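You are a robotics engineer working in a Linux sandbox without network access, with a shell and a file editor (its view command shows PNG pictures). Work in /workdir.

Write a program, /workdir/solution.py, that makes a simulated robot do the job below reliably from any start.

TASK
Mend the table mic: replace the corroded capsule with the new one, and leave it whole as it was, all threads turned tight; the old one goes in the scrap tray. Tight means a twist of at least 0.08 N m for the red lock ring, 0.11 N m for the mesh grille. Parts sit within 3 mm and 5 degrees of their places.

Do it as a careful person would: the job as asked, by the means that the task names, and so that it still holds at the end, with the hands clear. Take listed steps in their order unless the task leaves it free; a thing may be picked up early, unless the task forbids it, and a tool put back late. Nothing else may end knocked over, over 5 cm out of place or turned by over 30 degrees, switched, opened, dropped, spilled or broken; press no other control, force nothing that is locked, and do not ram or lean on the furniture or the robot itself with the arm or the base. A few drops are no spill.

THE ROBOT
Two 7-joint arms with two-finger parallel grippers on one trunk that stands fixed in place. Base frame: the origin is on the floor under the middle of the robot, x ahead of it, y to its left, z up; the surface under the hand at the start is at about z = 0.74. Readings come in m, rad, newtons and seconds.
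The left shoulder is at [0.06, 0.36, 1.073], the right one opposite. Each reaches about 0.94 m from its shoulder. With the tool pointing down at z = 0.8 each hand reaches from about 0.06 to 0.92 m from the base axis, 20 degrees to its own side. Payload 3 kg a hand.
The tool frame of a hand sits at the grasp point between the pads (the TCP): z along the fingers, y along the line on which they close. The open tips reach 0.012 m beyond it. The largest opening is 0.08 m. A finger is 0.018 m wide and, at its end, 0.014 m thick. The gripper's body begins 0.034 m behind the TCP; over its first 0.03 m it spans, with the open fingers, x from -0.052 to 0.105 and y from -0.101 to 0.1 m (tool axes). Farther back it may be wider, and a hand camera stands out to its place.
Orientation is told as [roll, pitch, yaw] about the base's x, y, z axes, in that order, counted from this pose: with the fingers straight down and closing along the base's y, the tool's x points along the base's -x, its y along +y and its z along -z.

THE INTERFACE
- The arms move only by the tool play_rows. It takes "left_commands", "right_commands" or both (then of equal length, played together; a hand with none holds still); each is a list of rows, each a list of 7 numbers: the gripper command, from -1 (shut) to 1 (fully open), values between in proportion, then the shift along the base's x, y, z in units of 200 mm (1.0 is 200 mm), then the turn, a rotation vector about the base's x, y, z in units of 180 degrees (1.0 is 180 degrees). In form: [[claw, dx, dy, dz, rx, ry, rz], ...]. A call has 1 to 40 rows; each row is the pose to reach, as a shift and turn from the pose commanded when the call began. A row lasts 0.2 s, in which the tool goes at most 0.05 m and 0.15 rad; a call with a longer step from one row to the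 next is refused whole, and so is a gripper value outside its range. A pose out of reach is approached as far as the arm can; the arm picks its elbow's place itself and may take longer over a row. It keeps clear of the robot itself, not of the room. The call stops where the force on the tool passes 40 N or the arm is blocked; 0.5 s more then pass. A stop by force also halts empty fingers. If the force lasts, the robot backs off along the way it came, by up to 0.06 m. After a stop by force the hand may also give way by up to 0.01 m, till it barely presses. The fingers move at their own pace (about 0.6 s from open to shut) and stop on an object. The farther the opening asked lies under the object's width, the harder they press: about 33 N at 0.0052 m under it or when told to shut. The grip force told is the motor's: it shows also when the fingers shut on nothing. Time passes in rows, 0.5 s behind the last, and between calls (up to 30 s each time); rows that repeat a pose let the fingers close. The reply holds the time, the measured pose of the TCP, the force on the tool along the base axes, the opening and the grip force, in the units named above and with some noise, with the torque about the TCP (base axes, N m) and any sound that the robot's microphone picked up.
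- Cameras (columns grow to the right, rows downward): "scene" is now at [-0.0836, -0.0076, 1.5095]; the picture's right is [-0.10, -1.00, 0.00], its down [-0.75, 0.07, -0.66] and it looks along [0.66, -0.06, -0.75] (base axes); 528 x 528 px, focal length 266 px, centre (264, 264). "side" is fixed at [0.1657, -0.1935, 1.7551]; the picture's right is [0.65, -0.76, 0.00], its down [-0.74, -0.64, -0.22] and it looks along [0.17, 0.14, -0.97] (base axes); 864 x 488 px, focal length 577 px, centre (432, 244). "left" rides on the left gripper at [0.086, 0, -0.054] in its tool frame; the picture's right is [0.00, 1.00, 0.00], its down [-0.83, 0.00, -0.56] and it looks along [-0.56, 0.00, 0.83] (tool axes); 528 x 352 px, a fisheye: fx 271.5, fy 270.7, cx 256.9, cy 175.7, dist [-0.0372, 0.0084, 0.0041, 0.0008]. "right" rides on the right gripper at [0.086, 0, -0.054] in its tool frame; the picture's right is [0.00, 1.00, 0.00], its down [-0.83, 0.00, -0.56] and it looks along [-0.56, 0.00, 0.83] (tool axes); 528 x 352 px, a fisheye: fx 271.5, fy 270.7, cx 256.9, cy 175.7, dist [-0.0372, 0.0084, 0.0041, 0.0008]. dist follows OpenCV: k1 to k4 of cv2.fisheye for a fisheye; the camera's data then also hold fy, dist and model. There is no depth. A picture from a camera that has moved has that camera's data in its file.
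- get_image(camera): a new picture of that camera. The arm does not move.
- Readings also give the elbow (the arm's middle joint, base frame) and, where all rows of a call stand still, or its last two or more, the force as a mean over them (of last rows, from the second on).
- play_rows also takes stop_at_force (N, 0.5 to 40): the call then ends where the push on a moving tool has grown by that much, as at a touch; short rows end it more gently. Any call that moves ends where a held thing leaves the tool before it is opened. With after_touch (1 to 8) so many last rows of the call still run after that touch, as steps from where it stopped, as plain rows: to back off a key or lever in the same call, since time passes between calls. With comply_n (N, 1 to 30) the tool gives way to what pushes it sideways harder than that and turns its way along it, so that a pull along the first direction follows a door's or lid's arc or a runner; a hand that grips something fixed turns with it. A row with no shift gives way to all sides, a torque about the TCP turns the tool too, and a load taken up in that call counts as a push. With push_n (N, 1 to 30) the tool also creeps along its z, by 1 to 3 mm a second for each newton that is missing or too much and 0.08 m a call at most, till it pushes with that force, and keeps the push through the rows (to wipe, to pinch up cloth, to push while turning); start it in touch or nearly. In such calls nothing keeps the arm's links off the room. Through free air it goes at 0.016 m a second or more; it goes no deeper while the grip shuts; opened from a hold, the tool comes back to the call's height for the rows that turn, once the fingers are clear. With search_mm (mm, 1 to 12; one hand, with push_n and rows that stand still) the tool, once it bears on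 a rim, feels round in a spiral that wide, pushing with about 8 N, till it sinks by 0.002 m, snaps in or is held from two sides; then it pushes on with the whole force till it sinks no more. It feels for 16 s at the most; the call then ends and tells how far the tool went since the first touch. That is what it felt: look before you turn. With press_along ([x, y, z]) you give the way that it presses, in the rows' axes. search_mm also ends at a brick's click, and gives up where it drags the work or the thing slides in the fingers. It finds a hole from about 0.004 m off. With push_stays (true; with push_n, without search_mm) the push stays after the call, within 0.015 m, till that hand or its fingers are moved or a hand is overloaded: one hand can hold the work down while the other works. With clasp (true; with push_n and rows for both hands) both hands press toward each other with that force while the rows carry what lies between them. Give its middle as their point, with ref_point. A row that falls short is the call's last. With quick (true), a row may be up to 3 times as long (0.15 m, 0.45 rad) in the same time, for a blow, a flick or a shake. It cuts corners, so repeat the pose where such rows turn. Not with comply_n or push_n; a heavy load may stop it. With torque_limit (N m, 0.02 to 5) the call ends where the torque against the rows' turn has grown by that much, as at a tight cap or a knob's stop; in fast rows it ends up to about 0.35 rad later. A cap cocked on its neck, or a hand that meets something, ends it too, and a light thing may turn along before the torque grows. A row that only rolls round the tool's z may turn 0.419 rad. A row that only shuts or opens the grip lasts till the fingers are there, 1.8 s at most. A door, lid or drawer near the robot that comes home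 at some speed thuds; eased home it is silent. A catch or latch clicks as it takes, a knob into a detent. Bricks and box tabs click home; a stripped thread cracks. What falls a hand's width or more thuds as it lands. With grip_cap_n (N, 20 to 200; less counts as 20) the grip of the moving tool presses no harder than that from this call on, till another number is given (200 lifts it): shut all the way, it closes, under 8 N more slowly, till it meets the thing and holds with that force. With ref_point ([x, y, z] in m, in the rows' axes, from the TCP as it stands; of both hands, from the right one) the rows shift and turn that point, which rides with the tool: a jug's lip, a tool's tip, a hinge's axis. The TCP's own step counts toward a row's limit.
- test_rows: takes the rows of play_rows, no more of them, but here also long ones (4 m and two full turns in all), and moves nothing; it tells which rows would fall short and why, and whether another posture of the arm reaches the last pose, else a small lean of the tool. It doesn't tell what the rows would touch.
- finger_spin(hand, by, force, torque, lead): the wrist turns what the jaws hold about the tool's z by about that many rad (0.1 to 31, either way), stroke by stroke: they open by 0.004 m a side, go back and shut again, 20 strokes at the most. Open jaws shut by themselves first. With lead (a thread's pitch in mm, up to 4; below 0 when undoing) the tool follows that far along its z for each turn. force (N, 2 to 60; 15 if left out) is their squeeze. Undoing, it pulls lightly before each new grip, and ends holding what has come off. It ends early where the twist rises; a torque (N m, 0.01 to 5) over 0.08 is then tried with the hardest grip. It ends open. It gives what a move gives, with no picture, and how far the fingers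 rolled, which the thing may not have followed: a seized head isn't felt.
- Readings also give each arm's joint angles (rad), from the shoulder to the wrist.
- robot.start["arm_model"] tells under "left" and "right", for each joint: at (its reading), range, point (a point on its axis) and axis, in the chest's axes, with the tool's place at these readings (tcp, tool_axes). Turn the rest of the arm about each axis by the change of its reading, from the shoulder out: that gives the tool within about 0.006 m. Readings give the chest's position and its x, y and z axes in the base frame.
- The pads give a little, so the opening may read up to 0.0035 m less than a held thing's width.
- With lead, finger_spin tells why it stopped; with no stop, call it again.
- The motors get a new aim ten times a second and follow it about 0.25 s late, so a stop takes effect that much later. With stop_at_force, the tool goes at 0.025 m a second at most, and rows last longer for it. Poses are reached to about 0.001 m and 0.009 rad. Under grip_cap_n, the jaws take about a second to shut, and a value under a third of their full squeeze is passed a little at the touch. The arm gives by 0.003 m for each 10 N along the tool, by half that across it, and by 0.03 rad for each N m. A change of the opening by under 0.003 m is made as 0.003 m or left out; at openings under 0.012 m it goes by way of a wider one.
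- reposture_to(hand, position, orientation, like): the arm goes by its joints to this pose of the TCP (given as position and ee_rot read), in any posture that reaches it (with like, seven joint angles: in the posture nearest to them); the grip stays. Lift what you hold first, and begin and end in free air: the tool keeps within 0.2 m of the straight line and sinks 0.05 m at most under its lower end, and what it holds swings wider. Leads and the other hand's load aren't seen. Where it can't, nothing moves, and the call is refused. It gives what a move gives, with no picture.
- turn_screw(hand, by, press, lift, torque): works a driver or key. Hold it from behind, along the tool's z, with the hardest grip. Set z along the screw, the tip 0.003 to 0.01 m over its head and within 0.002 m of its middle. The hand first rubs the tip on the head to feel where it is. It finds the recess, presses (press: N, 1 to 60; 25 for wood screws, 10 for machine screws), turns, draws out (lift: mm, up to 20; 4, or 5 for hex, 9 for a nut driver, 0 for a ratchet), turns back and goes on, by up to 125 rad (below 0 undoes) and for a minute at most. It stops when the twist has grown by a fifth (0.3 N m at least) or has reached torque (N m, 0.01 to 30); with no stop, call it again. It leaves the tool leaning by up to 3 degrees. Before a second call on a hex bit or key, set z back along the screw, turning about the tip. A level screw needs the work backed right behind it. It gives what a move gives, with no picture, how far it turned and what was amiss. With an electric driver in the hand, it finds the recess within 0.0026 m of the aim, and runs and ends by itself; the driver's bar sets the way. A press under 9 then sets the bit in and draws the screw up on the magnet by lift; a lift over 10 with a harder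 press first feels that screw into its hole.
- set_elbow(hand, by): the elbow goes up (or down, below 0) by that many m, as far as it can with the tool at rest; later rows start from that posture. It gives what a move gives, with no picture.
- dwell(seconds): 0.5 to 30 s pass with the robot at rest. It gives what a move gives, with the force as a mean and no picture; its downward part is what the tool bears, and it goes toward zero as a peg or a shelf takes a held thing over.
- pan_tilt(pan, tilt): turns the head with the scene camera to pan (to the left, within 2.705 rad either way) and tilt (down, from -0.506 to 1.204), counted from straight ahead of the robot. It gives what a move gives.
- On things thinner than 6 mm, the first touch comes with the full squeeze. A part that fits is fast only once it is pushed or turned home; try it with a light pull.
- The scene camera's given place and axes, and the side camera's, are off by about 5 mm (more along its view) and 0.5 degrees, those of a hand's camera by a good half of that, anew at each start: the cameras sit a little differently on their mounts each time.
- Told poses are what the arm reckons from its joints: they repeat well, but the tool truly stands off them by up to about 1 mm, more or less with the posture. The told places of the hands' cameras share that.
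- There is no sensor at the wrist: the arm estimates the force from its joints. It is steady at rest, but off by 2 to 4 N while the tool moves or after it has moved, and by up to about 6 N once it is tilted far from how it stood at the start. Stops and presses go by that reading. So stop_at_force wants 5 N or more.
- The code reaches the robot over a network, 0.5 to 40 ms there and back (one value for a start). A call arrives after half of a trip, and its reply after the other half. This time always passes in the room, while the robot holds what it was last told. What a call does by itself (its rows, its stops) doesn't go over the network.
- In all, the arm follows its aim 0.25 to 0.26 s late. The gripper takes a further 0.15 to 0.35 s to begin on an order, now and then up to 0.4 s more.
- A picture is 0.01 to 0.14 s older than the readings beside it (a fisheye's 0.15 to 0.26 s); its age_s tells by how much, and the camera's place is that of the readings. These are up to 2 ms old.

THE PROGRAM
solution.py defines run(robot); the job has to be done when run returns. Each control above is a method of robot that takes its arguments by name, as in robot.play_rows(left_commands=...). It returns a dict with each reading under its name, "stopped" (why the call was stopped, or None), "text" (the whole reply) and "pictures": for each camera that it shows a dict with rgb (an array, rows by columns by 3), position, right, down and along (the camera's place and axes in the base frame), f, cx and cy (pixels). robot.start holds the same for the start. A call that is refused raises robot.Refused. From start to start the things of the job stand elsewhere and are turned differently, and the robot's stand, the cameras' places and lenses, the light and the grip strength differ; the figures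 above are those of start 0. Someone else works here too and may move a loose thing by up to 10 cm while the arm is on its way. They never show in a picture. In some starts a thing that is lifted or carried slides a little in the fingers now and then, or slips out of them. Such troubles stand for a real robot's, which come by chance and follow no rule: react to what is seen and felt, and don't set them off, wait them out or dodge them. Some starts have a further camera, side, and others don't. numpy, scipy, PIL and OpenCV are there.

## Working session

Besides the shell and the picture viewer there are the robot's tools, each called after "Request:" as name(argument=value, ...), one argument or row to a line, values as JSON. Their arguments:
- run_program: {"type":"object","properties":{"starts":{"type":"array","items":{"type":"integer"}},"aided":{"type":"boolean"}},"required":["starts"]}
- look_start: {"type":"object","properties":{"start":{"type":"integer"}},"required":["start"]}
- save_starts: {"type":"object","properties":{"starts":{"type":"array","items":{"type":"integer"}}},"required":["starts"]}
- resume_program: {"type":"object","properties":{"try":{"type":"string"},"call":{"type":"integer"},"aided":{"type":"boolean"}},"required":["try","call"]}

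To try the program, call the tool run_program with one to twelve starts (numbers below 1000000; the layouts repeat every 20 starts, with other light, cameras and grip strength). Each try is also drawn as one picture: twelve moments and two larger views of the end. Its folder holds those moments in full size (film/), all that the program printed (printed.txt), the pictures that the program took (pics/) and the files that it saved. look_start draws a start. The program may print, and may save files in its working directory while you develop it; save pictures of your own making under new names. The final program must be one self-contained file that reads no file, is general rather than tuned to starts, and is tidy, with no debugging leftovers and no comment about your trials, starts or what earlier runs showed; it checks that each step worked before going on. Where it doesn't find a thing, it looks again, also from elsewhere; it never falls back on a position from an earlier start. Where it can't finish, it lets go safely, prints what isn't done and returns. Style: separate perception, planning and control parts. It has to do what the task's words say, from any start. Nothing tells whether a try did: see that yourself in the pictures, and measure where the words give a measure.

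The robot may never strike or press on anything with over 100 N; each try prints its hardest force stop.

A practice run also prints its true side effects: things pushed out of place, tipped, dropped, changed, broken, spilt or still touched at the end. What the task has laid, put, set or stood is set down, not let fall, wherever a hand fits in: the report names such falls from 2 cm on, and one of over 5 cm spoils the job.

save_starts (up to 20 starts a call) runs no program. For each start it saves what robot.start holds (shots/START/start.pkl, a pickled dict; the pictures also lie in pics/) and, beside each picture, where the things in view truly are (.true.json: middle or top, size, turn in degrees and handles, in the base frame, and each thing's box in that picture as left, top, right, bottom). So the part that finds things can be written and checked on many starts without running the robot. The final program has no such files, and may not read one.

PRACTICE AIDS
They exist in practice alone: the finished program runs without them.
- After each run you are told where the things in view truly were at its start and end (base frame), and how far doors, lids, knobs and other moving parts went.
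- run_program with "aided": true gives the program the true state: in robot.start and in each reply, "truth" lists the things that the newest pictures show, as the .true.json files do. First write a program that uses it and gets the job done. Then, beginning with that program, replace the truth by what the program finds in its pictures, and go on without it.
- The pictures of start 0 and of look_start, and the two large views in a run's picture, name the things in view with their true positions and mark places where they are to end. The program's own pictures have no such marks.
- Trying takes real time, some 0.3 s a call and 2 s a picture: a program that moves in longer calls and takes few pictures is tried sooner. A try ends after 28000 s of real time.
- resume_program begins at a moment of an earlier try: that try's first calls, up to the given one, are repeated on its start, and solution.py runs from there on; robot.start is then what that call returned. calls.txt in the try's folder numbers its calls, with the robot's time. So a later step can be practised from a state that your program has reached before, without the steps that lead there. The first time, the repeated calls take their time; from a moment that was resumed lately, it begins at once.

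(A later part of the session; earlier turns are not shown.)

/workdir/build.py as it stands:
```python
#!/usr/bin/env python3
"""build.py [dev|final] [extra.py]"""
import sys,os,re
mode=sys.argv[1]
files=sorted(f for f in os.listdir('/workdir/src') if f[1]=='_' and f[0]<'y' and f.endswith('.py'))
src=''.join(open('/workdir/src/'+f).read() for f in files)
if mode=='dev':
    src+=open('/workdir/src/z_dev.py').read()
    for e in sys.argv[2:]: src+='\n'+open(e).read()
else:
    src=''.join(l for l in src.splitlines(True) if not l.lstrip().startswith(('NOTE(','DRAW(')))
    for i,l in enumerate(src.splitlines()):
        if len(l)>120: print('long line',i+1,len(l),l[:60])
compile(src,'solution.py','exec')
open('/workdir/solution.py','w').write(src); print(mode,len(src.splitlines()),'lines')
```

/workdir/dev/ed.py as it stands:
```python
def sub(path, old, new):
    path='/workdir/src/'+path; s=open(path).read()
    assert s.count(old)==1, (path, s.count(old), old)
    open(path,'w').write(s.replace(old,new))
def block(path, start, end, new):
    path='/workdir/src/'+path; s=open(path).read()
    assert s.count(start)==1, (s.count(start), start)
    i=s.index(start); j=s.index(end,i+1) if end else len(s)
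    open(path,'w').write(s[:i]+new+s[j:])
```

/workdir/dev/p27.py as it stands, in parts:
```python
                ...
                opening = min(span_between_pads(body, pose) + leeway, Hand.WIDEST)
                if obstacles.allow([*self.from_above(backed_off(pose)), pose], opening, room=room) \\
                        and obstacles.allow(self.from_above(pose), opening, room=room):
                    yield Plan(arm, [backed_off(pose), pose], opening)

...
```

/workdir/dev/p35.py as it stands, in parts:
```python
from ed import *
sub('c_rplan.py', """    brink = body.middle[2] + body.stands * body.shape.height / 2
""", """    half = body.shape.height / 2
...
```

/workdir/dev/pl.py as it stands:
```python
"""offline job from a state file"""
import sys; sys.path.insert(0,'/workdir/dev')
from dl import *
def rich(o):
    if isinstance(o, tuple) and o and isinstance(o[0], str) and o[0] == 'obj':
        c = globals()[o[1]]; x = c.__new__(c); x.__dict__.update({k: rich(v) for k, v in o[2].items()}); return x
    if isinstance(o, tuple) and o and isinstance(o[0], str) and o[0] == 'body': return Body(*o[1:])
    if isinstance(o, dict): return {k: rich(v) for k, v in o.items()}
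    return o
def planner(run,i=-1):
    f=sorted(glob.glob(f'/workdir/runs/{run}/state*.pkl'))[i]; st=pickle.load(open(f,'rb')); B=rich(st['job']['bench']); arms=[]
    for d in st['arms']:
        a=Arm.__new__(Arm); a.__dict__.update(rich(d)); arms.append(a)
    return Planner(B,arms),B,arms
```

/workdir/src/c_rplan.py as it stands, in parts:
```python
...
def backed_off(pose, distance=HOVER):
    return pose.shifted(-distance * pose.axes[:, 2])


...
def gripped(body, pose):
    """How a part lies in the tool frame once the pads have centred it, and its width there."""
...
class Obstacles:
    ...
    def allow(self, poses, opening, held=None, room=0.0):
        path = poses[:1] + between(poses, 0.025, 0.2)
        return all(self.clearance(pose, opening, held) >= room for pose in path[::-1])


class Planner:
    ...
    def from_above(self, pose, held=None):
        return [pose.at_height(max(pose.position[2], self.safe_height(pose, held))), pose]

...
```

Request:
run_program(
  starts=[3010,3011,3012,3013,3014,3015,3016,3017],
  aided=true,
)

```text
start 3010: the program ran to its end; ended at 915 s after 521 calls; force stops 0; side effects: none; picture: runs/048_start3010/film.png
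truly, at the start (base frame, m): new capsule middle [0.479, -0.105, 0.76], turned -49.0 degrees; mesh grille middle [0.37, 0.005, 0.868], turned -90.0 degrees; scrap tray top [0.525, 0.335, 0.753], turned -90.0 degrees; scrap tray middle [0.525, 0.335, 0.76], turned -90.0 degrees; blue project board middle [0.43, 0.125, 0.75], turned -90.0 degrees; microphone leaflet middle [0.725, 0.125, 0.873], turned -90.0 degrees; table mic middle [0.37, 0.005, 0.8], turned -90.0 degrees
truly, at the end (base frame, m): new capsule middle [0.37, 0.004, 0.86], turned 149.0 degrees; mesh grille middle [0.37, 0.004, 0.868], turned -41.0 degrees; corroded capsule middle [0.522, 0.333, 0.771], turned -87.0 degrees; scrap tray top [0.525, 0.334, 0.753], turned -90.0 degrees; scrap tray middle [0.525, 0.334, 0.76], turned -90.0 degrees; cooler power button middle [0.639, -0.613, 0.76], slid to -0.0 (shut 0.0, open 0.001); cooler speed button middle [0.668, -0.582, 0.76], slid to -0.0 (shut 0.0, open 0.001); cooler cool button middle [0.698, -0.55, 0.76], slid to -0.0 (shut 0.0, open 0.001)
truly, parts that move: cooler power button slides from 0 (shut) to 1 (open) mm: -0 at the start, -0 to -0 on the way, -0 at the end; cooler speed button slides from 0 (shut) to 1 (open) mm: -0 at the start, -0 to -0 on the way, -0 at the end; cooler cool button slides from 0 (shut) to 1 (open) mm: -0 at the start, -0 to -0 on the way, -0 at the end
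Setback: the grille slipped out of the fingers
Setback: the left hand fell short of a pose
Setback: the old capsule slipped out of the fingers
Setback: the new capsule slipped out of the fingers
Setback: the ring slipped out of the fingers
The ring is tight at 0.50 N m.
Setback: the grille slipped out of the fingers
The grille is tight at 0.43 N m.
The mic is mended.

start 3011: the program ran to its end; ended at 813 s after 469 calls; force stops 0; side effects: none; picture: runs/048_start3011/film.png
truly, at the start (base frame, m): new capsule middle [0.632, -0.15, 0.76], turned 146.0 degrees; mesh grille middle [0.47, 0.005, 0.868], turned -90.0 degrees; scrap tray top [0.625, 0.335, 0.753], turned -90.0 degrees; scrap tray middle [0.625, 0.335, 0.76], turned -90.0 degrees; blue project board middle [0.53, 0.125, 0.75], turned -90.0 degrees; table mic middle [0.47, 0.005, 0.8], turned -90.0 degrees
truly, at the end (base frame, m): new capsule middle [0.467, 0.008, 0.86], turned 50.0 degrees; mesh grille middle [0.467, 0.008, 0.868], turned -54.0 degrees; corroded capsule middle [0.627, 0.331, 0.771], turned -83.0 degrees; scrap tray top [0.625, 0.335, 0.753], turned -90.0 degrees; scrap tray middle [0.625, 0.335, 0.76], turned -90.0 degrees
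truly, parts that move: seventh cooler louvre turns from 0 (shut) to 35 (open) degrees: 0 at the start, 0 to 0 on the way, 0 at the end; sixth cooler louvre turns from 0 (shut) to 35 (open) degrees: 0 at the start, 0 to 0 on the way, 0 at the end
Setback: the grille slipped out of the fingers
Setback: the new capsule had to be moved for a better grip
Setback: the ring slipped out of the fingers
The ring is tight at 0.37 N m.
Setback: the grille slipped out of the fingers
The grille is tight at 0.53 N m.
The mic is mended.

start 3012: the program ran to its end; ended at 715 s after 407 calls; force stops 0; side effects: none; picture: runs/048_start3012/film.png
truly, at the start (base frame, m): new capsule middle [0.555, -0.191, 0.76], turned 144.0 degrees; mesh grille middle [0.47, -0.045, 0.868], turned -90.0 degrees; scrap tray top [0.625, 0.285, 0.753], turned -90.0 degrees; table mic middle [0.47, -0.045, 0.8], turned -90.0 degrees; scrap tray middle [0.625, 0.285, 0.76], turned -90.0 degrees; blue project board middle [0.53, 0.075, 0.75], turned -90.0 degrees; microphone leaflet middle [0.825, 0.075, 0.873], turned -90.0 degrees
truly, at the end (base frame, m): new capsule middle [0.469, -0.045, 0.86], turned -31.0 degrees; mesh grille middle [0.469, -0.045, 0.868], turned -44.0 degrees; corroded capsule middle [0.626, 0.284, 0.771], turned -90.0 degrees; scrap tray top [0.625, 0.285, 0.753], turned -90.0 degrees
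The ring is tight at 0.35 N m.
Setback: the grille slipped out of the fingers
The grille is tight at 0.53 N m.
The mic is mended.

start 3013: the program ran to its end; ended at 1160 s after 651 calls; force stops 1, the hardest at 40 N; side effects: mic old was dropped, not set down; picture: runs/048_start3013/film.png
truly, at the start (base frame, m): new capsule middle [0.454, -0.144, 0.76], turned -109.0 degrees; mesh grille middle [0.32, 0.005, 0.868], turned -90.0 degrees; scrap tray top [0.475, 0.335, 0.753], turned -90.0 degrees; scrap tray middle [0.475, 0.335, 0.76], turned -90.0 degrees; microphone leaflet middle [0.675, 0.125, 0.873], turned -90.0 degrees; table mic middle [0.32, 0.005, 0.8], turned -90.0 degrees; cooler swing button middle [0.677, -0.519, 0.76], slid to -0.0 (shut 0.0, open 0.001); blue project board middle [0.38, 0.125, 0.75], turned -90.0 degrees
truly, at the end (base frame, m): new capsule middle [0.322, 0.002, 0.86], turned -46.0 degrees; mesh grille middle [0.322, 0.002, 0.868], turned -38.0 degrees; corroded capsule middle [0.463, 0.316, 0.764], turned 46.0 degrees; scrap tray top [0.48, 0.293, 0.753], turned -95.0 degrees; cooler power button middle [0.589, -0.613, 0.76], slid to -0.0 (shut 0.0, open 0.001); cooler speed button middle [0.618, -0.581, 0.76], slid to -0.0 (shut 0.0, open 0.001); scrap tray middle [0.48, 0.293, 0.76], turned -95.0 degrees; cooler cool button middle [0.648, -0.55, 0.76], slid to -0.0 (shut 0.0, open 0.001); cooler swing button middle [0.677, -0.519, 0.76], slid to -0.0 (shut 0.0, open 0.001); teal band t-shirt middle [0.627, 0.719, 0.776], its own corners (two of the hem, then the upper outer ends) [[0.623, 0.798, 0.745], [0.631, 0.726, 0.745], [0.529, 0.67, 0.745], [0.704, 0.774, 0.745]], the middle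 of its top edge [0.604, 0.635, 0.749], 21% lying open; shirt basket middle [0.618, 0.722, 0.785], turned 180.0 degrees
truly, parts that move: cooler swing button slides from 0 (shut) to 1 (open) mm: -0 at the start, -0 to -0 on the way, -0 at the end; cooler power button slides from 0 (shut) to 1 (open) mm: -0 at the start, -0 to -0 on the way, -0 at the end; cooler speed button slides from 0 (shut) to 1 (open) mm: -0 at the start, -0 to -0 on the way, -0 at the end; cooler cool button slides from 0 (shut) to 1 (open) mm: -0 at the start, -0 to -0 on the way, -0 at the end; seventh cooler louvre turns from 0 (shut) to 35 (open) degrees: 0 at the start, 0 to 0 on the way, 0 at the end; sixth cooler louvre turns from 0 (shut) to 35 (open) degrees: 0 at the start, 0 to 0 on the way, 0 at the end
Setback: the grille slipped out of the fingers
Setback: the grille slipped out of the fingers
Setback: the old capsule slipped out of the fingers
Setback: the old capsule slipped out of the fingers
Setback: the fingers met something on their way to the foam
Setback: the fingers met something on their way to the foam
Setback: the old capsule slipped out of the fingers
Setback: the fingers met something on their way to the old capsule
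Setback: the new capsule had to be moved for a better grip
Setback: the ring slipped out of the fingers
The ring is tight at 0.33 N m.
The grille is tight at 0.59 N m.
The mic is mended.

start 3014: the program ran to its end; ended at 1024 s after 587 calls; force stops 0; side effects: none; picture: runs/048_start3014/film.png
truly, at the start (base frame, m): new capsule middle [0.495, -0.368, 0.751], turned -154.0 degrees; mesh grille middle [0.32, -0.145, 0.868], turned -90.0 degrees; scrap tray top [0.475, 0.185, 0.753], turned -90.0 degrees; microphone leaflet middle [0.675, -0.025, 0.873], turned -90.0 degrees; scrap tray middle [0.475, 0.185, 0.76], turned -90.0 degrees; blue project board middle [0.38, -0.025, 0.75], turned -90.0 degrees; cooler swing button middle [0.677, -0.669, 0.76], slid to -0.0 (shut 0.0, open 0.001); cooler cool button middle [0.648, -0.7, 0.76], slid to -0.0 (shut 0.0, open 0.001); cooler speed button middle [0.618, -0.731, 0.76], slid to -0.0 (shut 0.0, open 0.001)
truly, at the end (base frame, m): new capsule middle [0.322, -0.146, 0.86], turned -42.0 degrees; mesh grille middle [0.322, -0.145, 0.868], turned -12.0 degrees; corroded capsule middle [0.476, 0.181, 0.771], turned -90.0 degrees; scrap tray top [0.475, 0.185, 0.753], turned -90.0 degrees; teal band t-shirt middle [0.627, 0.569, 0.776], its own corners (two of the hem, then the upper outer ends) [[0.623, 0.648, 0.745], [0.631, 0.576, 0.745], [0.529, 0.52, 0.745], [0.704, 0.624, 0.745]], the middle of its top edge [0.604, 0.485, 0.749], 21% lying open; shirt basket middle [0.618, 0.572, 0.785], turned 180.0 degrees; cooler cool button middle [0.648, -0.7, 0.76], slid to -0.0 (shut 0.0, open 0.001); cooler speed button middle [0.618, -0.731, 0.76], slid to -0.0 (shut 0.0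, open 0.001); cooler swing button middle [0.677, -0.669, 0.76], slid to -0.0 (shut 0.0, open 0.001)
truly, parts that move: cooler swing button slides from 0 (shut) to 1 (open) mm: -0 at the start, -0 to -0 on the way, -0 at the end; cooler cool button slides from 0 (shut) to 1 (open) mm: -0 at the start, -0 to -0 on the way, -0 at the end; cooler speed button slides from 0 (shut) to 1 (open) mm: -0 at the start, -0 to -0 on the way, -0 at the end; cooler power button slides from 0 (shut) to 1 (open) mm: -0 at the start, -0 to -0 on the way, -0 at the end; seventh cooler louvre turns from 0 (shut) to 35 (open) degrees: 0 at the start, 0 to 0 on the way, 0 at the end; sixth cooler louvre turns from 0 (shut) to 35 (open) degrees: 0 at the start, 0 to 0 on the way, 0 at the end; fifth cooler louvre turns from 0 (shut) to 35 (open) degrees: 0 at the start, 0 to 0 on the way, 0 at the end; fourth cooler louvre turns from 0 (shut) to 35 (open) degrees: 0 at the start, 0 to 0 on the way, 0 at the end
Setback: the foam slipped out of the fingers
Setback: the ring is no longer as it was
Setback: the ring slipped out of the fingers
Setback: the grille slipped out of the fingers
Setback: the grille slipped out of the fingers
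Setback: the ring slipped out of the fingers
Setback: the ring slipped out of the fingers
The ring is tight at 0.58 N m.
The grille is tight at 0.35 N m.
The mic is mended.

start 3015: the program ran to its end; ended at 855 s after 502 calls; force stops 0; side effects: none; picture: runs/048_start3015/film.png
truly, at the start (base frame, m): new capsule middle [0.482, -0.119, 0.76], turned 161.0 degrees; mesh grille middle [0.32, -0.045, 0.868], turned -90.0 degrees; scrap tray top [0.475, 0.285, 0.753], turned -90.0 degrees; microphone leaflet middle [0.675, 0.075, 0.873], turned -90.0 degrees; scrap tray middle [0.475, 0.285, 0.76], turned -90.0 degrees; cooler swing button middle [0.677, -0.569, 0.76], slid to -0.0 (shut 0.0, open 0.001); cooler cool button middle [0.648, -0.6, 0.76], slid to -0.0 (shut 0.0, open 0.001)
truly, at the end (base frame, m): new capsule middle [0.318, -0.045, 0.86], turned -51.0 degrees; mesh grille middle [0.318, -0.045, 0.868], turned -15.0 degrees; corroded capsule middle [0.472, 0.281, 0.771], turned -91.0 degrees; scrap tray top [0.475, 0.285, 0.753], turned -90.0 degrees; cooler power button middle [0.589, -0.663, 0.76], slid to -0.0 (shut 0.0, open 0.001); cooler speed button middle [0.618, -0.631, 0.76], slid to -0.0 (shut 0.0, open 0.001); scrap tray middle [0.475, 0.285, 0.76], turned -90.0 degrees; teal band t-shirt middle [0.627, 0.669, 0.776], its own corners (two of the hem, then the upper outer ends) [[0.623, 0.748, 0.745], [0.631, 0.676, 0.745], [0.529, 0.62, 0.745], [0.704, 0.724, 0.745]], the middle of its top edge [0.604, 0.585, 0.749], 21% lying open; cooler cool button middle [0.648, -0.6, 0.76], slid to -0.0 (shut 0.0, open 0.001); shirt basket middle [0.618, 0.672, 0.785], turned 180.0 degrees; cooler swing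 button middle [0.677, -0.569, 0.76], slid to -0.0 (shut 0.0, open 0.001)
truly, parts that move: cooler swing button slides from 0 (shut) to 1 (open) mm: -0 at the start, -0 to -0 on the way, -0 at the end; cooler cool button slides from 0 (shut) to 1 (open) mm: -0 at the start, -0 to -0 on the way, -0 at the end; cooler speed button slides from 0 (shut) to 1 (open) mm: -0 at the start, -0 to -0 on the way, -0 at the end; cooler power button slides from 0 (shut) to 1 (open) mm: -0 at the start, -0 to -0 on the way, -0 at the end
Setback: the grille slipped out of the fingers
Setback: the ring slipped out of the fingers
The ring is tight at 0.38 N m.
Setback: the foam is no longer as it was
The grille is tight at 0.36 N m.
The mic is mended.

start 3016: the program ran to its end; ended at 749 s after 437 calls; force stops 0; side effects: none; picture: runs/048_start3016/film.png
truly, at the start (base frame, m): new capsule middle [0.476, -0.202, 0.76], turned 177.0 degrees; mesh grille middle [0.37, -0.095, 0.868], turned -90.0 degrees; scrap tray top [0.525, 0.235, 0.753], turned -90.0 degrees; scrap tray middle [0.525, 0.235, 0.76], turned -90.0 degrees; microphone leaflet middle [0.725, 0.025, 0.873], turned -90.0 degrees; blue project board middle [0.43, 0.025, 0.75], turned -90.0 degrees; table mic middle [0.37, -0.095, 0.8], turned -90.0 degrees
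truly, at the end (base frame, m): new capsule middle [0.37, -0.091, 0.86], turned 33.0 degrees; mesh grille middle [0.37, -0.091, 0.868], turned -31.0 degrees; corroded capsule middle [0.522, 0.234, 0.771], turned -88.0 degrees; scrap tray top [0.525, 0.235, 0.753], turned -90.0 degrees; teal band t-shirt middle [0.677, 0.619, 0.776], its own corners (two of the hem, then the upper outer ends) [[0.673, 0.698, 0.745], [0.681, 0.626, 0.745], [0.579, 0.57, 0.745], [0.754, 0.674, 0.745]], the middle of its top edge [0.654, 0.535, 0.749], 21% lying open; shirt basket middle [0.668, 0.622, 0.785], turned 180.0 degrees; cooler power button middle [0.639, -0.713, 0.76], slid to -0.0 (shut 0.0, open 0.001); scrap tray middle [0.525, 0.235, 0.76], turned -90.0 degrees; cooler speed button middle [0.668, -0.681, 0.76], slid to -0.0 (shut 0.0, open 0.001)
truly, parts that move: cooler speed button slides from 0 (shut) to 1 (open) mm: -0 at the start, -0 to -0 on the way, -0 at the end; cooler power button slides from 0 (shut) to 1 (open) mm: -0 at the start, -0 to -0 on the way, -0 at the end
Setback: the ring is no longer as it was
The ring is tight at 0.38 N m.
Setback: the foam slipped out of the fingers
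The grille is tight at 0.56 N m.
The mic is mended.

start 3017: the program ran to its end; ended at 1924 s after 1043 calls; force stops 0; side effects: mic new on the floor; picture: runs/048_start3017/film.png
truly, at the start (base frame, m): new capsule middle [0.534, -0.183, 0.76], turned -90.0 degrees; mesh grille middle [0.37, -0.095, 0.868], turned -90.0 degrees; scrap tray top [0.525, 0.235, 0.753], turned -90.0 degrees; microphone leaflet middle [0.725, 0.025, 0.873], turned -90.0 degrees; scrap tray middle [0.525, 0.235, 0.76], turned -90.0 degrees; blue project board middle [0.43, 0.025, 0.75], turned -90.0 degrees; table mic middle [0.37, -0.095, 0.8], turned -90.0 degrees
truly, at the end (base frame, m): yellow foam liner middle [0.4, 0.084, 0.764], turned -90.0 degrees; new capsule middle [0.038, -0.311, 0.011], turned -24.0 degrees; red lock ring middle [0.43, 0.265, 0.756], turned -30.0 degrees; mesh grille middle [0.461, 0.031, 0.783], turned -30.0 degrees; corroded capsule middle [0.526, 0.234, 0.771], turned 45.0 degrees; scrap tray top [0.525, 0.235, 0.753], turned -90.0 degrees; teal band t-shirt middle [0.678, 0.619, 0.776], its own corners (two of the hem, then the upper outer ends) [[0.673, 0.698, 0.745], [0.681, 0.626, 0.745], [0.579, 0.569, 0.745], [0.754, 0.673, 0.745]], the middle of its top edge [0.654, 0.535, 0.749], 21% lying open; shirt basket middle [0.668, 0.622, 0.785], turned 180.0 degrees; cooler power button middle [0.639, -0.713, 0.76], slid to -0.0 (shut 0.0, open 0.001); scrap tray middle [0.525, 0.235, 0.76], turned -90.0 degrees; cooler speed button middle [0.668, -0.682, 0.76], slid to -0.0 (shut 0.0, open 0.001)
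truly, parts that move: cooler power button slides from 0 (shut) to 1 (open) mm: -0 at the start, -0 to -0 on the way, -0 at the end; cooler speed button slides from 0 (shut) to 1 (open) mm: -0 at the start, -0 to -0 on the way, -0 at the end; cooler cool button slides from 0 (shut) to 1 (open) mm: -0 at the start, -0 to -0 on the way, -0 at the end; cooler swing button slides from 0 (shut) to 1 (open) mm: -0 at the start, -0 to -0 on the way, -0 at the end
Setback: the grille slipped out of the fingers
Setback: the foam slipped out of the fingers
Setback: the old capsule slipped out of the fingers
Setback: the new capsule had to be moved for a better grip
Setback: the new capsule slipped out of the fingers
Setback: the new capsule is not to be found
Setback: the new capsule is not to be found
Setback: the new capsule is not to be found
Setback: the new capsule is not to be found
Setback: the new capsule is not to be found
Setback: the new capsule is not to be found
Setback: the new capsule is not to be found
Not done: the new capsule has not been fitted; the ring has not been fitted; the foam has not been fitted; the grille has not been fitted.
```

```bash
cd /workdir; grep -nE "INJECT|!!!!!|=====|T (scrap|corr|yellow)|force" runs/048_start3013/log.txt | grep -v stop_at_force | cut -c1-170 | sed -n 8,70p; echo; grep -nE "INJECT|T new" runs/048_start3017/log.txt | cut -c1-120
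```

```text
92:!!!!! the grille slipped out of the fingers
97:===== search ['grille']
113:===== take_off ['grille']
134:INJECT grille [0.347 0.032 0.959]
137:!!!!! the grille slipped out of the fingers
142:===== search ['grille']
145:      T yellow foam liner [0.319, 0.005, 0.874] yaw -90.0 tilt 0
180:===== take_off ['foam']
196:      T yellow foam liner [0.32, 0.004, 0.886] yaw -85.0 tilt 0
197:      T corroded capsule [0.32, 0.005, 0.86] yaw -90.0 tilt 0
203:      T yellow foam liner [0.461, 0.206, 0.916] yaw -68.0 tilt 0
213:      T yellow foam liner [0.461, 0.206, 0.764] yaw -68.0 tilt 0
215:===== take_off ['ring']
260:===== take_off ['old capsule']
280:      T corroded capsule [0.32, 0.004, 0.873] yaw -89.0 tilt 1
285:      T corroded capsule [0.477, 0.329, 0.892] yaw -89.0 tilt 1
288:INJECT old capsule [0.476 0.331 0.901]
291:!!!!! the old capsule slipped out of the fingers
296:===== search ['old capsule']
299:      T corroded capsule [0.467, 0.371, 0.764] yaw 100.0 tilt 98
346:===== scrap []
363:INJECT old capsule [0.483 0.331 0.889]
366:!!!!! the old capsule slipped out of the fingers
371:===== search ['old capsule']
374:      T corroded capsule [0.505, 0.261, 0.764] yaw 157.0 tilt 98
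375:      T scrap tray [0.485, 0.289, 0.76] yaw -94.0 tilt 0
425:===== scrap []
442:!!!!! the fingers met something on their way to the foam
447:===== search ['foam']
457:===== scrap []
469:!!!!! the fingers met something on their way to the foam
474:===== search ['foam']
477:      T corroded capsule [0.484, 0.284, 0.764] yaw -49.0 tilt 98
478:      T scrap tray [0.485, 0.296, 0.76] yaw -96.0 tilt 0
486:===== search ['old capsule']
496:===== scrap []
509:INJECT old capsule [0.481 0.333 0.889]
512:!!!!! the old capsule slipped out of the fingers
517:===== search ['old capsule']
520:      T corroded capsule [0.484, 0.325, 0.764] yaw 17.0 tilt 98
564:===== scrap []
581:!!!!! the fingers met something on their way to the old capsule
586:===== search ['grille']
589:      T corroded capsule [0.463, 0.316, 0.764] yaw 45.0 tilt 98
590:      T scrap tray [0.48, 0.293, 0.76] yaw -95.0 tilt 0
601:===== search ['old capsule']
609:===== scrap []
610:===== put_on ['new capsule']
639:!!!!! the new capsule had to be moved for a better grip
644:===== put_on ['new capsule']
686:===== press_capsule []
703:===== put_on ['ring']
719:INJECT ring [0.382 0.258 0.798]
722:!!!!! the ring slipped out of the fingers
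727:===== search ['ring']
771:===== put_on ['ring']
830:===== tighten ['ring']
889:===== put_on ['foam']
910:      T yellow foam liner [0.322, 0.003, 0.906] yaw -52.0 tilt 0
933:      T yellow foam liner [0.322, 0.003, 0.875] yaw -55.0 tilt 4
938:      T yellow foam liner [0.321, 0.003, 0.874] yaw -55.0 tilt 0
941:===== put_on ['grille']
990:===== tighten ['grille']

6:      T new capsule [0.534, -0.183, 0.76] yaw -90.0 tilt 98
93:INJECT grille [0.462 0.031 0.959]
163:INJECT foam [0.401 0.086 0.92 ]
286:INJECT old capsule [0.465 0.103 0.901]
388:      T new capsule [0.325, 0.191, 0.887] yaw -123.0 tilt 99
400:      T new capsule [0.325, 0.191, 0.76] yaw -128.0 tilt 98
419:INJECT new capsule [ 0.375 -0.098  0.974]
430:      T new capsule [0.038, -0.311, 0.011] yaw -24.0 tilt 98
```

```bash
cd /workdir; sed -n 346,378p runs/048_start3013/log.txt | cut -c1-190; echo ...; sed -n 425,446p runs/048_start3013/log.txt | cut -c1-190; echo ...; sed -n 564,584p runs/048_start3013/log.txt | cut -c1-230
```

```text
===== scrap []
#214 test_rows every row is in reach cpu 2.2
#215 379.8 l 8 [0.472, 0.3708, 0.8215] [5.3, 0.1, 0.3] F [-0.56, 0.14, -1.21] Tz 0.08 w 0.08 g 0.1   
#216 381.6 l 1 [0.472, 0.3708, 0.8215] [5.3, 0.1, 0.3] F [-0.98, 0.37, -0.76] Tz 0.06 w 0.0376 g 0.1   
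#217 pic x041 left 
foam False [(1.5, [0.0, 0.0, 1.0]), (1.5, [0.0, 0.0, 1.0])]
foam True []
ring False [(2.2, [0.0, 0.0, 1.0]), (2.2, [0.0, -0.0, 1.0])]
old capsule False [(1.5, [1.0, 0.1, -0.1]), (1.5, [1.0, 0.1, -0.1])]
old capsule True [(0.7, [1.0, 0.0, -0.2]), (0.6, [-0.1, 0.1, 1.0])]
old capsule False [(1.5, [1.0, 0.1, -0.1]), (1.5, [1.0, 0.1, -0.1])]
old capsule True [(0.7, [1.0, 0.0, -0.2]), (0.6, [-0.1, 0.1, 1.0])]
#218 test_rows every row is in reach cpu 3.1
#219 385.9 l 3 [0.472, 0.3708, 0.8215] [5.8, 0.1, 0.3] F [-1.29, 0.11, -0.92] Tz 0.09 w 0.0376 g 0.1   
#220 388.7 l 11 [0.4724, 0.3709, 0.7673] [5.7, 0.1, 0.3] F [0.0, 0.1, 0.4] Tz 0.09 w 0.0376 g 0.0 {'stop_at_force': 7.0}  
#221 394.2 l 1 [0.4726, 0.3708, 0.7674] [6.1, 0.0, 0.0] F [-0.16, 0.77, -0.6] Tz 0.16 w 0.021 g 32.0   
#222 396.3 l 8 [0.4718, 0.3705, 0.8887] [6.1, 0.1, 0.0] F [1.1, 1.1, -1.3] Tz 0.02 w 0.0209 g 32.4   
INJECT old capsule [0.483 0.331 0.889]
#224 398.6 l 6 [0.4825, 0.3288, 0.8894] [0.1, 0.1, -0.1] F [-0.42, -0.38, -2.16] Tz 0.07 w 0.0279 g 0.1  ['heard: thud, thud'] 
#225 400.4 l 4 [0.4825, 0.3288, 0.8894] [0.1, 0.1, -0.1] F [-0.42, -0.41, -2.15] Tz 0.05 w 0.0 g 25.1   
!!!!! the old capsule slipped out of the fingers
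#226 401.5 l 1 [0.4824, 0.3287, 0.8894] [0.1, 0.1, -0.1] F [-0.4, -0.41, -2.12] Tz 0.06 w 0.015 g 0.0   
#228 402.8 l 4 [0.4823, 0.3285, 0.9439] [0.0, 0.0, -0.1] F [-1.3, 0.3, -1.0] Tz 0.2 w 0.015 g 0.0   
#230 405.6 l 11 [0.42, 0.5085, 1.0928] [0.1, 0.1, -0.1] F [-0.04, -0.45, -2.49] Tz 0.15 w 0.015 g 0.0   
#231 407.3 l 1 [0.42, 0.5086, 1.0928] [0.1, 0.1, -0.1] F [0.11, -0.82, -2.74] Tz 0.14 w 0.0795 g 0.0   
===== search ['old capsule']
#233 411.4 l 18 [0.2816, 0.0038, 0.9084] [0.0, -20.0, 0.0] F [-0.56, 0.31, -0.62] Tz 0.2 w 0.0795 g 0.2   
#234 pic x042 left 
      T corroded capsule [0.505, 0.261, 0.764] yaw 157.0 tilt 98
      T scrap tray [0.485, 0.289, 0.76] yaw -94.0 tilt 0
nest False [(2.2, [0.0, 0.0, 1.0]), (0.2, [0.0, 0.0, 1.0])]
new capsule False [(1.5, [-0.3, -0.9, -0.1]), (1.4, [-0.3, -0.9, -0.1])]
new capsule True [(1.4, [-0.3, -0.9, -0.1]), (1.0, [-0.4, 0.8, 0.4])]
...
===== scrap []
#247 test_rows every row is in reach cpu 5.3
#248 445.8 l 13 [0.4193, 0.5086, 1.093] [0.0, -0.2, 0.1] F [-0.48, 1.65, -1.01] Tz 0.24 w 0.0795 g 0.2   
#249 447.7 l 0 [0.4198, 0.5104, 1.093] [0.1, 0.1, -0.1] F [-0.7, -0.2, 0.8] Tz 0.2 w 0.0795 g 0.0 {'hand': 'left', 'position': [0.4199, 0.5101, 1.093], 'orientation': [0.0, 0.0, 0.0], 'like'
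#250 test_rows every row is in reach cpu 1.2
#251 452.4 l 15 [0.4605, 0.2043, 0.8242] [-0.2, -0.2, 0.2] F [-0.31, 0.06, -1.21] Tz 0.2 w 0.0795 g 0.1   
#252 453.5 l 1 [0.4604, 0.2043, 0.8243] [-0.2, -0.2, 0.2] F [-0.56, 0.51, -0.77] Tz 0.2 w 0.0475 g 0.1   
#253 pic x047 left 
foam False [(2.0, [0.0, 0.0, 1.0]), (2.0, [0.0, 0.0, 1.0])]
ring False [(2.2, [0.0, -0.0, 1.0]), (2.2, [0.0, 0.0, 1.0])]
old capsule False [(0.7, [0.5, 0.9, -0.1]), (0.7, [0.5, 0.8, -0.1])]
old capsule True [(0.9, [0.5, 0.9, -0.1]), (0.5, [-0.7, -0.0, 0.8])]
foam False [(2.0, [0.0, 0.0, 1.0]), (2.0, [0.0, 0.0, 1.0])]
#254 test_rows every row is in reach cpu 3.9
#255 458.5 l 3 [0.4614, 0.2047, 0.8245] [-0.2, -0.2, 0.2] F [-0.24, 0.76, -0.91] Tz 0.16 w 0.0475 g 0.0   
#256 461.2 l 12 [0.4612, 0.2045, 0.783] [-0.2, -0.2, 0.3] F [-1.1, -0.7, 0.4] Tz 0.1 w 0.0474 g 0.1 {'stop_at_force': 7.0} ["stopped in row 11 (left hand): the force on the tool changed by a
#257 462.5 l 10 [0.4613, 0.2042, 0.783] [-0.1, 0.0, 0.3] F [-0.6, -1.0, 0.2] Tz 0.08 w 0.0474 g 0.0 {'stop_at_force': 7.0} ["stopped in row 4 (left hand): the force on the tool changed by as
!!!!! the fingers met something on their way to the foam
#258 463.4 l 1 [0.4613, 0.2045, 0.7832] [-0.1, -0.1, -0.1] F [-0.05, -1.4, 0.36] Tz 0.15 w 0.0623 g 0.1   
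#260 464.9 l 4 [0.4614, 0.2043, 0.8374] [-0.1, -0.1, -0.2] F [-0.8, -0.7, -0.1] Tz 0.15 w 0.0624 g 0.0   
#262 468.8 l 17 [0.4194, 0.5089, 1.093] [0.2, 0.1, -0.1] F [-0.54, -0.29, 0.15] Tz 0.08 w 0.0624 g 0.0   
#263 469.9 l 1 [0.4194, 0.5089, 1.093] [0.2, 0.1, -0.1] F [-0.42, -0.62, -0.17] Tz 0.09 w 0.08 g 0.1   
...
===== scrap []
#320 test_rows every row is in reach cpu 2.7
#321 566.8 l 11 [0.47, 0.334, 0.8218] [-30.1, -14.1, 0.1] F [-0.08, -0.2, -0.85] Tz 0.11 w 0.0797 g 0.0   
#322 567.7 l 1 [0.47, 0.3341, 0.8217] [-30.1, -14.1, 0.1] F [0.07, -0.68, -0.24] Tz 0.1 w 0.0487 g 0.1   
#323 pic x058 left 
grille False [(1.6, [0.6, 0.8, -0.0]), (1.6, [0.8, 0.6, -0.0])]
grille True []
ring False [(2.4, [0.0, -0.0, 1.0]), (2.4, [0.0, 0.0, 1.0])]
foam False [(1.4, [0.0, 0.0, 1.0]), (1.4, [0.0, 0.0, 1.0])]
foam True []
old capsule False [(1.8, [-0.3, 0.9, -0.1]), (1.8, [-0.3, 0.9, -0.1])]
old capsule False [(1.8, [-0.3, 0.9, -0.1]), (1.8, [-0.3, 0.9, -0.1])]
#324 test_rows every row is in reach cpu 3.8
#325 572.8 l 4 [0.4682, 0.3436, 0.8222] [-44.9, -14.1, 0.2] F [-1.95, -0.31, 0.17] Tz 0.19 w 0.0487 g 0.0   
#326 574.0 l 1 [0.4681, 0.3436, 0.8223] [-44.9, -14.1, 0.2] F [-2.12, -0.44, 0.21] Tz 0.18 w 0.0447 g 0.0   
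#327 576.6 l 12 [0.4743, 0.3372, 0.785] [-44.9, -14.0, 0.0] F [-1.9, 0.9, 2.0] Tz 0.08 w 0.0447 g 0.1 {'stop_at_force': 7.0} ["stopped in row 10 (left hand): the force on the tool changed by as much as was asked; the commanded pos
#328 577.9 l 12 [0.4743, 0.3372, 0.7848] [-44.9, -14.0, 0.0] F [-0.9, 0.6, 3.5] Tz 0.02 w 0.0447 g 0.0 {'stop_at_force': 7.0} ["stopped in row 4 (left hand): the force on the tool changed by as much as was asked; the commanded pos
!!!!! the fingers met something on their way to the old capsule
#329 579.0 l 1 [0.4746, 0.3377, 0.7847] [-44.8, -14.1, -0.1] F [-0.17, 0.78, 3.83] Tz 0.08 w 0.0595 g 0.1   
#331 580.3 l 4 [0.4648, 0.3462, 0.8373] [-44.9, -14.1, 0.0] F [-1.3, 0.0, -1.5] Tz 0.12 w 0.0597 g 0.0   
#333 583.6 l 14 [0.4196, 0.5082, 1.0927] [0.0, 0.0, -0.3] F [-1.2, 0.9, -0.47] Tz 0.05 w 0.0597 g 0.1   
```

```bash
cd /workdir; grep -nE "passed|40 N|blocked|overload" runs/048_start3013/log.txt | cut -c1-260 | head; for f in runs/0[2-4]*/log.txt; do n=$(grep -c "T scrap tray" $f); if [ $n -gt 1 ]; then echo $f $(grep "T scrap tray" $f | sed 's/.*tray//; s/tilt.*//' | sed -n '1p;$p'); fi; done | awk '{gsub(/[\[\],]/,""); dx=$2-$7; dy=$3-$8; d=sqrt(dx*dx+dy*dy); if (d>0.006) print $1, d}'
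```

```text
701:#410 724.3 l 16 [0.3196, 0.0029, 0.8905] [0.0, 0.1, 0.2] F [-0.6, 0.0, 1.9] Tz 0.07 w 0.0 g 0.1 {'stop_at_force': 25} ['heard: snap', 'stopped in row 7 (left hand): the force on the tool passed its limit at 40 N (the readings are from after the stop); the 
runs/048_start3013/log.txt 0.0422966
```

```bash
cd /workdir/dev; cat > p36.py <<'EOF'
from ed import *
sub('c_rplan.py', """                if obstacles.allow([*self.from_above(backed_off(pose)), pose], opening, room=room) \\
                        and obstacles.allow(self.from_above(pose), opening, room=room):
""", """                ways = [*self.from_above(backed_off(pose)), pose], self.from_above(pose)
                grips_it_alone = obstacles.allow([pose], gripped(body, pose)[1])
                if grips_it_alone and all(obstacles.allow(way, opening, room=room) for way in ways):
""")
EOF
head -30 t13.py; head -20 t11.py; cp -r ../src ../src_bak8; python3 p36.py
```

```text
"""grasp coverage near the mic"""
from pl import *
import t11
def one(seed):
    rng=np.random.default_rng(seed); run=t11.runs[seed%len(t11.runs)]
    P,B,arms=t11.state(run)
    for a in arms: a.aim=a.home; a.held=None
    name=['old capsule','new capsule','ring','foam'][seed%4]
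    B.mounted={'old capsule':[],'new capsule':[],'ring':ASSEMBLY[:1],'foam':ASSEMBLY[:2]}[name]
    for n in B.mounted+[name]: B.loose.pop(n,None)
    cap='caps' in name
    r=rng.uniform(0.062 if cap else 0.037,0.075); ang=rng.uniform(0,TURN)
    axes=resting_axes(name); ax=axes[rng.integers(2,len(axes))] if cap or (r>0.065 and rng.random()<0.5) else axes[rng.integers(2)]
    b=Body(name,B.mic,ax); b=b.moved((B.mic+r*level(ang)-b.middle)*[1,1,0]); b=b.moved(UP*(B.ground(b.middle)-b.lowest))
    B.loose={k:v for k,v in B.loose.items() if apart(v.middle,b.middle)>0.19}
    B.loose[name]=b
    import time; t=time.process_time()
    p=next(P.grasps_to_carry(arms,b),None)
    return name,bool(p),round(r*1000),round(ang/DEG),time.process_time()-t
if __name__=='__main__':
    from multiprocessing import Pool
    from collections import Counter
    with Pool(2) as p: R=p.map(one,range(160),4)
    print(sorted(Counter((r[0],r[1]) for r in R).items()),'cpu',max(r[4] for r in R))
    for lo in range(35,75,5): 
        x=[r[1] for r in R if lo<=r[2]<lo+5]; print(lo,sum(x),len(x),end=' | ')
"""grasp coverage in the gap behind the board"""
from pl import *
runs=[os.path.basename(r) for r in sorted(glob.glob('/workdir/runs/04[12]_*'))]
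def state(run):
    for i in range(4,12):
        P,B,arms=planner(run,i)
        if B.mounted==['old capsule']: return P,B,arms
def one(seed):
    rng=np.random.default_rng(seed); run=runs[seed%len(runs)]
    P,B,arms=state(run)
    for a in arms: a.aim=a.home; a.held=None
    name=['old capsule','new capsule','ring','foam'][seed%4]
    B.mounted={'old capsule':[],'new capsule':[],'ring':ASSEMBLY[:1],'foam':ASSEMBLY[:2]}[name]
    for n in B.mounted+[name]: B.loose.pop(n,None)
    true=B.mic+[0.06,0.12,0]
    for _ in range(2000):
        p=true+np.r_[rng.uniform(0.155,0.2),rng.uniform(-0.2,0.1),0]
        axes=resting_axes(name); ax=axes[rng.integers(2,len(axes))] if rng.random()<0.7 or 'caps' in name else axes[rng.integers(2)]
        b=Body(name,p,ax); b=b.moved(UP*(0.74-b.lowest)); c=b.cloud()-true
        if (c[:,0]<0.2+0.466*(c[:,2]+0.009)).all() and ((c[:,0]>0.155)|(c[:,2]>0)).all(): break
```

```bash
cd /workdir/dev; echo new; timeout 250 python3 t13.py; echo; timeout 250 python3 t11.py | cut -c1-300
```

```text
new
[(('foam', False), 4), (('foam', True), 36), (('new capsule', True), 40), (('old capsule', True), 40), (('ring', False), 13), (('ring', True), 27)] cpu 1.5317456939999996
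35 0 5 | 40 2 4 | 45 6 11 | 50 8 11 | 55 11 13 | 60 26 26 | 65 30 30 | 70 56 56 | 
[(('foam', False), 19), (('foam', True), 21), (('new capsule', False), 26), (('new capsule', True), 14), (('old capsule', False), 31), (('old capsule', True), 9), (('ring', False), 21), (('ring', True), 19)]
```

```bash
cd /workdir/dev; mv ../src ../src_tmp; cp -r ../src_bak8 ../src; echo old; timeout 250 python3 t13.py; echo; timeout 250 python3 t11.py | cut -c1-300; rm -r ../src; mv ../src_tmp ../src; grep -c grips_it_alone ../src/c_rplan.py
```

```text
old
[(('foam', False), 4), (('foam', True), 36), (('new capsule', True), 40), (('old capsule', True), 40), (('ring', False), 13), (('ring', True), 27)] cpu 1.6269387799999997
35 0 5 | 40 2 4 | 45 6 11 | 50 8 11 | 55 11 13 | 60 26 26 | 65 30 30 | 70 56 56 | 
[(('foam', False), 19), (('foam', True), 21), (('new capsule', False), 26), (('new capsule', True), 14), (('old capsule', False), 31), (('old capsule', True), 9), (('ring', False), 21), (('ring', True), 19)]
2
```

```bash
cd /workdir/dev; cat t17.py | head -40
```

```text
from dl import *
ims=[]
for p in ('x055','x031'):
    v,B=S(f'044_start3005/{p}'); name='old capsule'; B.loose.pop(name,None)
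    im=rgb(v); m=cv2.cvtColor((255*v.photo.colours['olive']).astype(np.uint8),cv2.COLOR_GRAY2BGR)
    for s in coloured_spots(v,B,name,'olive'):
        cv2.circle(m,tuple(np.round(s).astype(int).tolist()),6,(0,0,255),2)
    ims+=[im,m]
show(ims,2)
```

```bash
cd /workdir; python3 build.py final; python3 build.py dev
```

```text
final 2159 lines
dev 2265 lines
```

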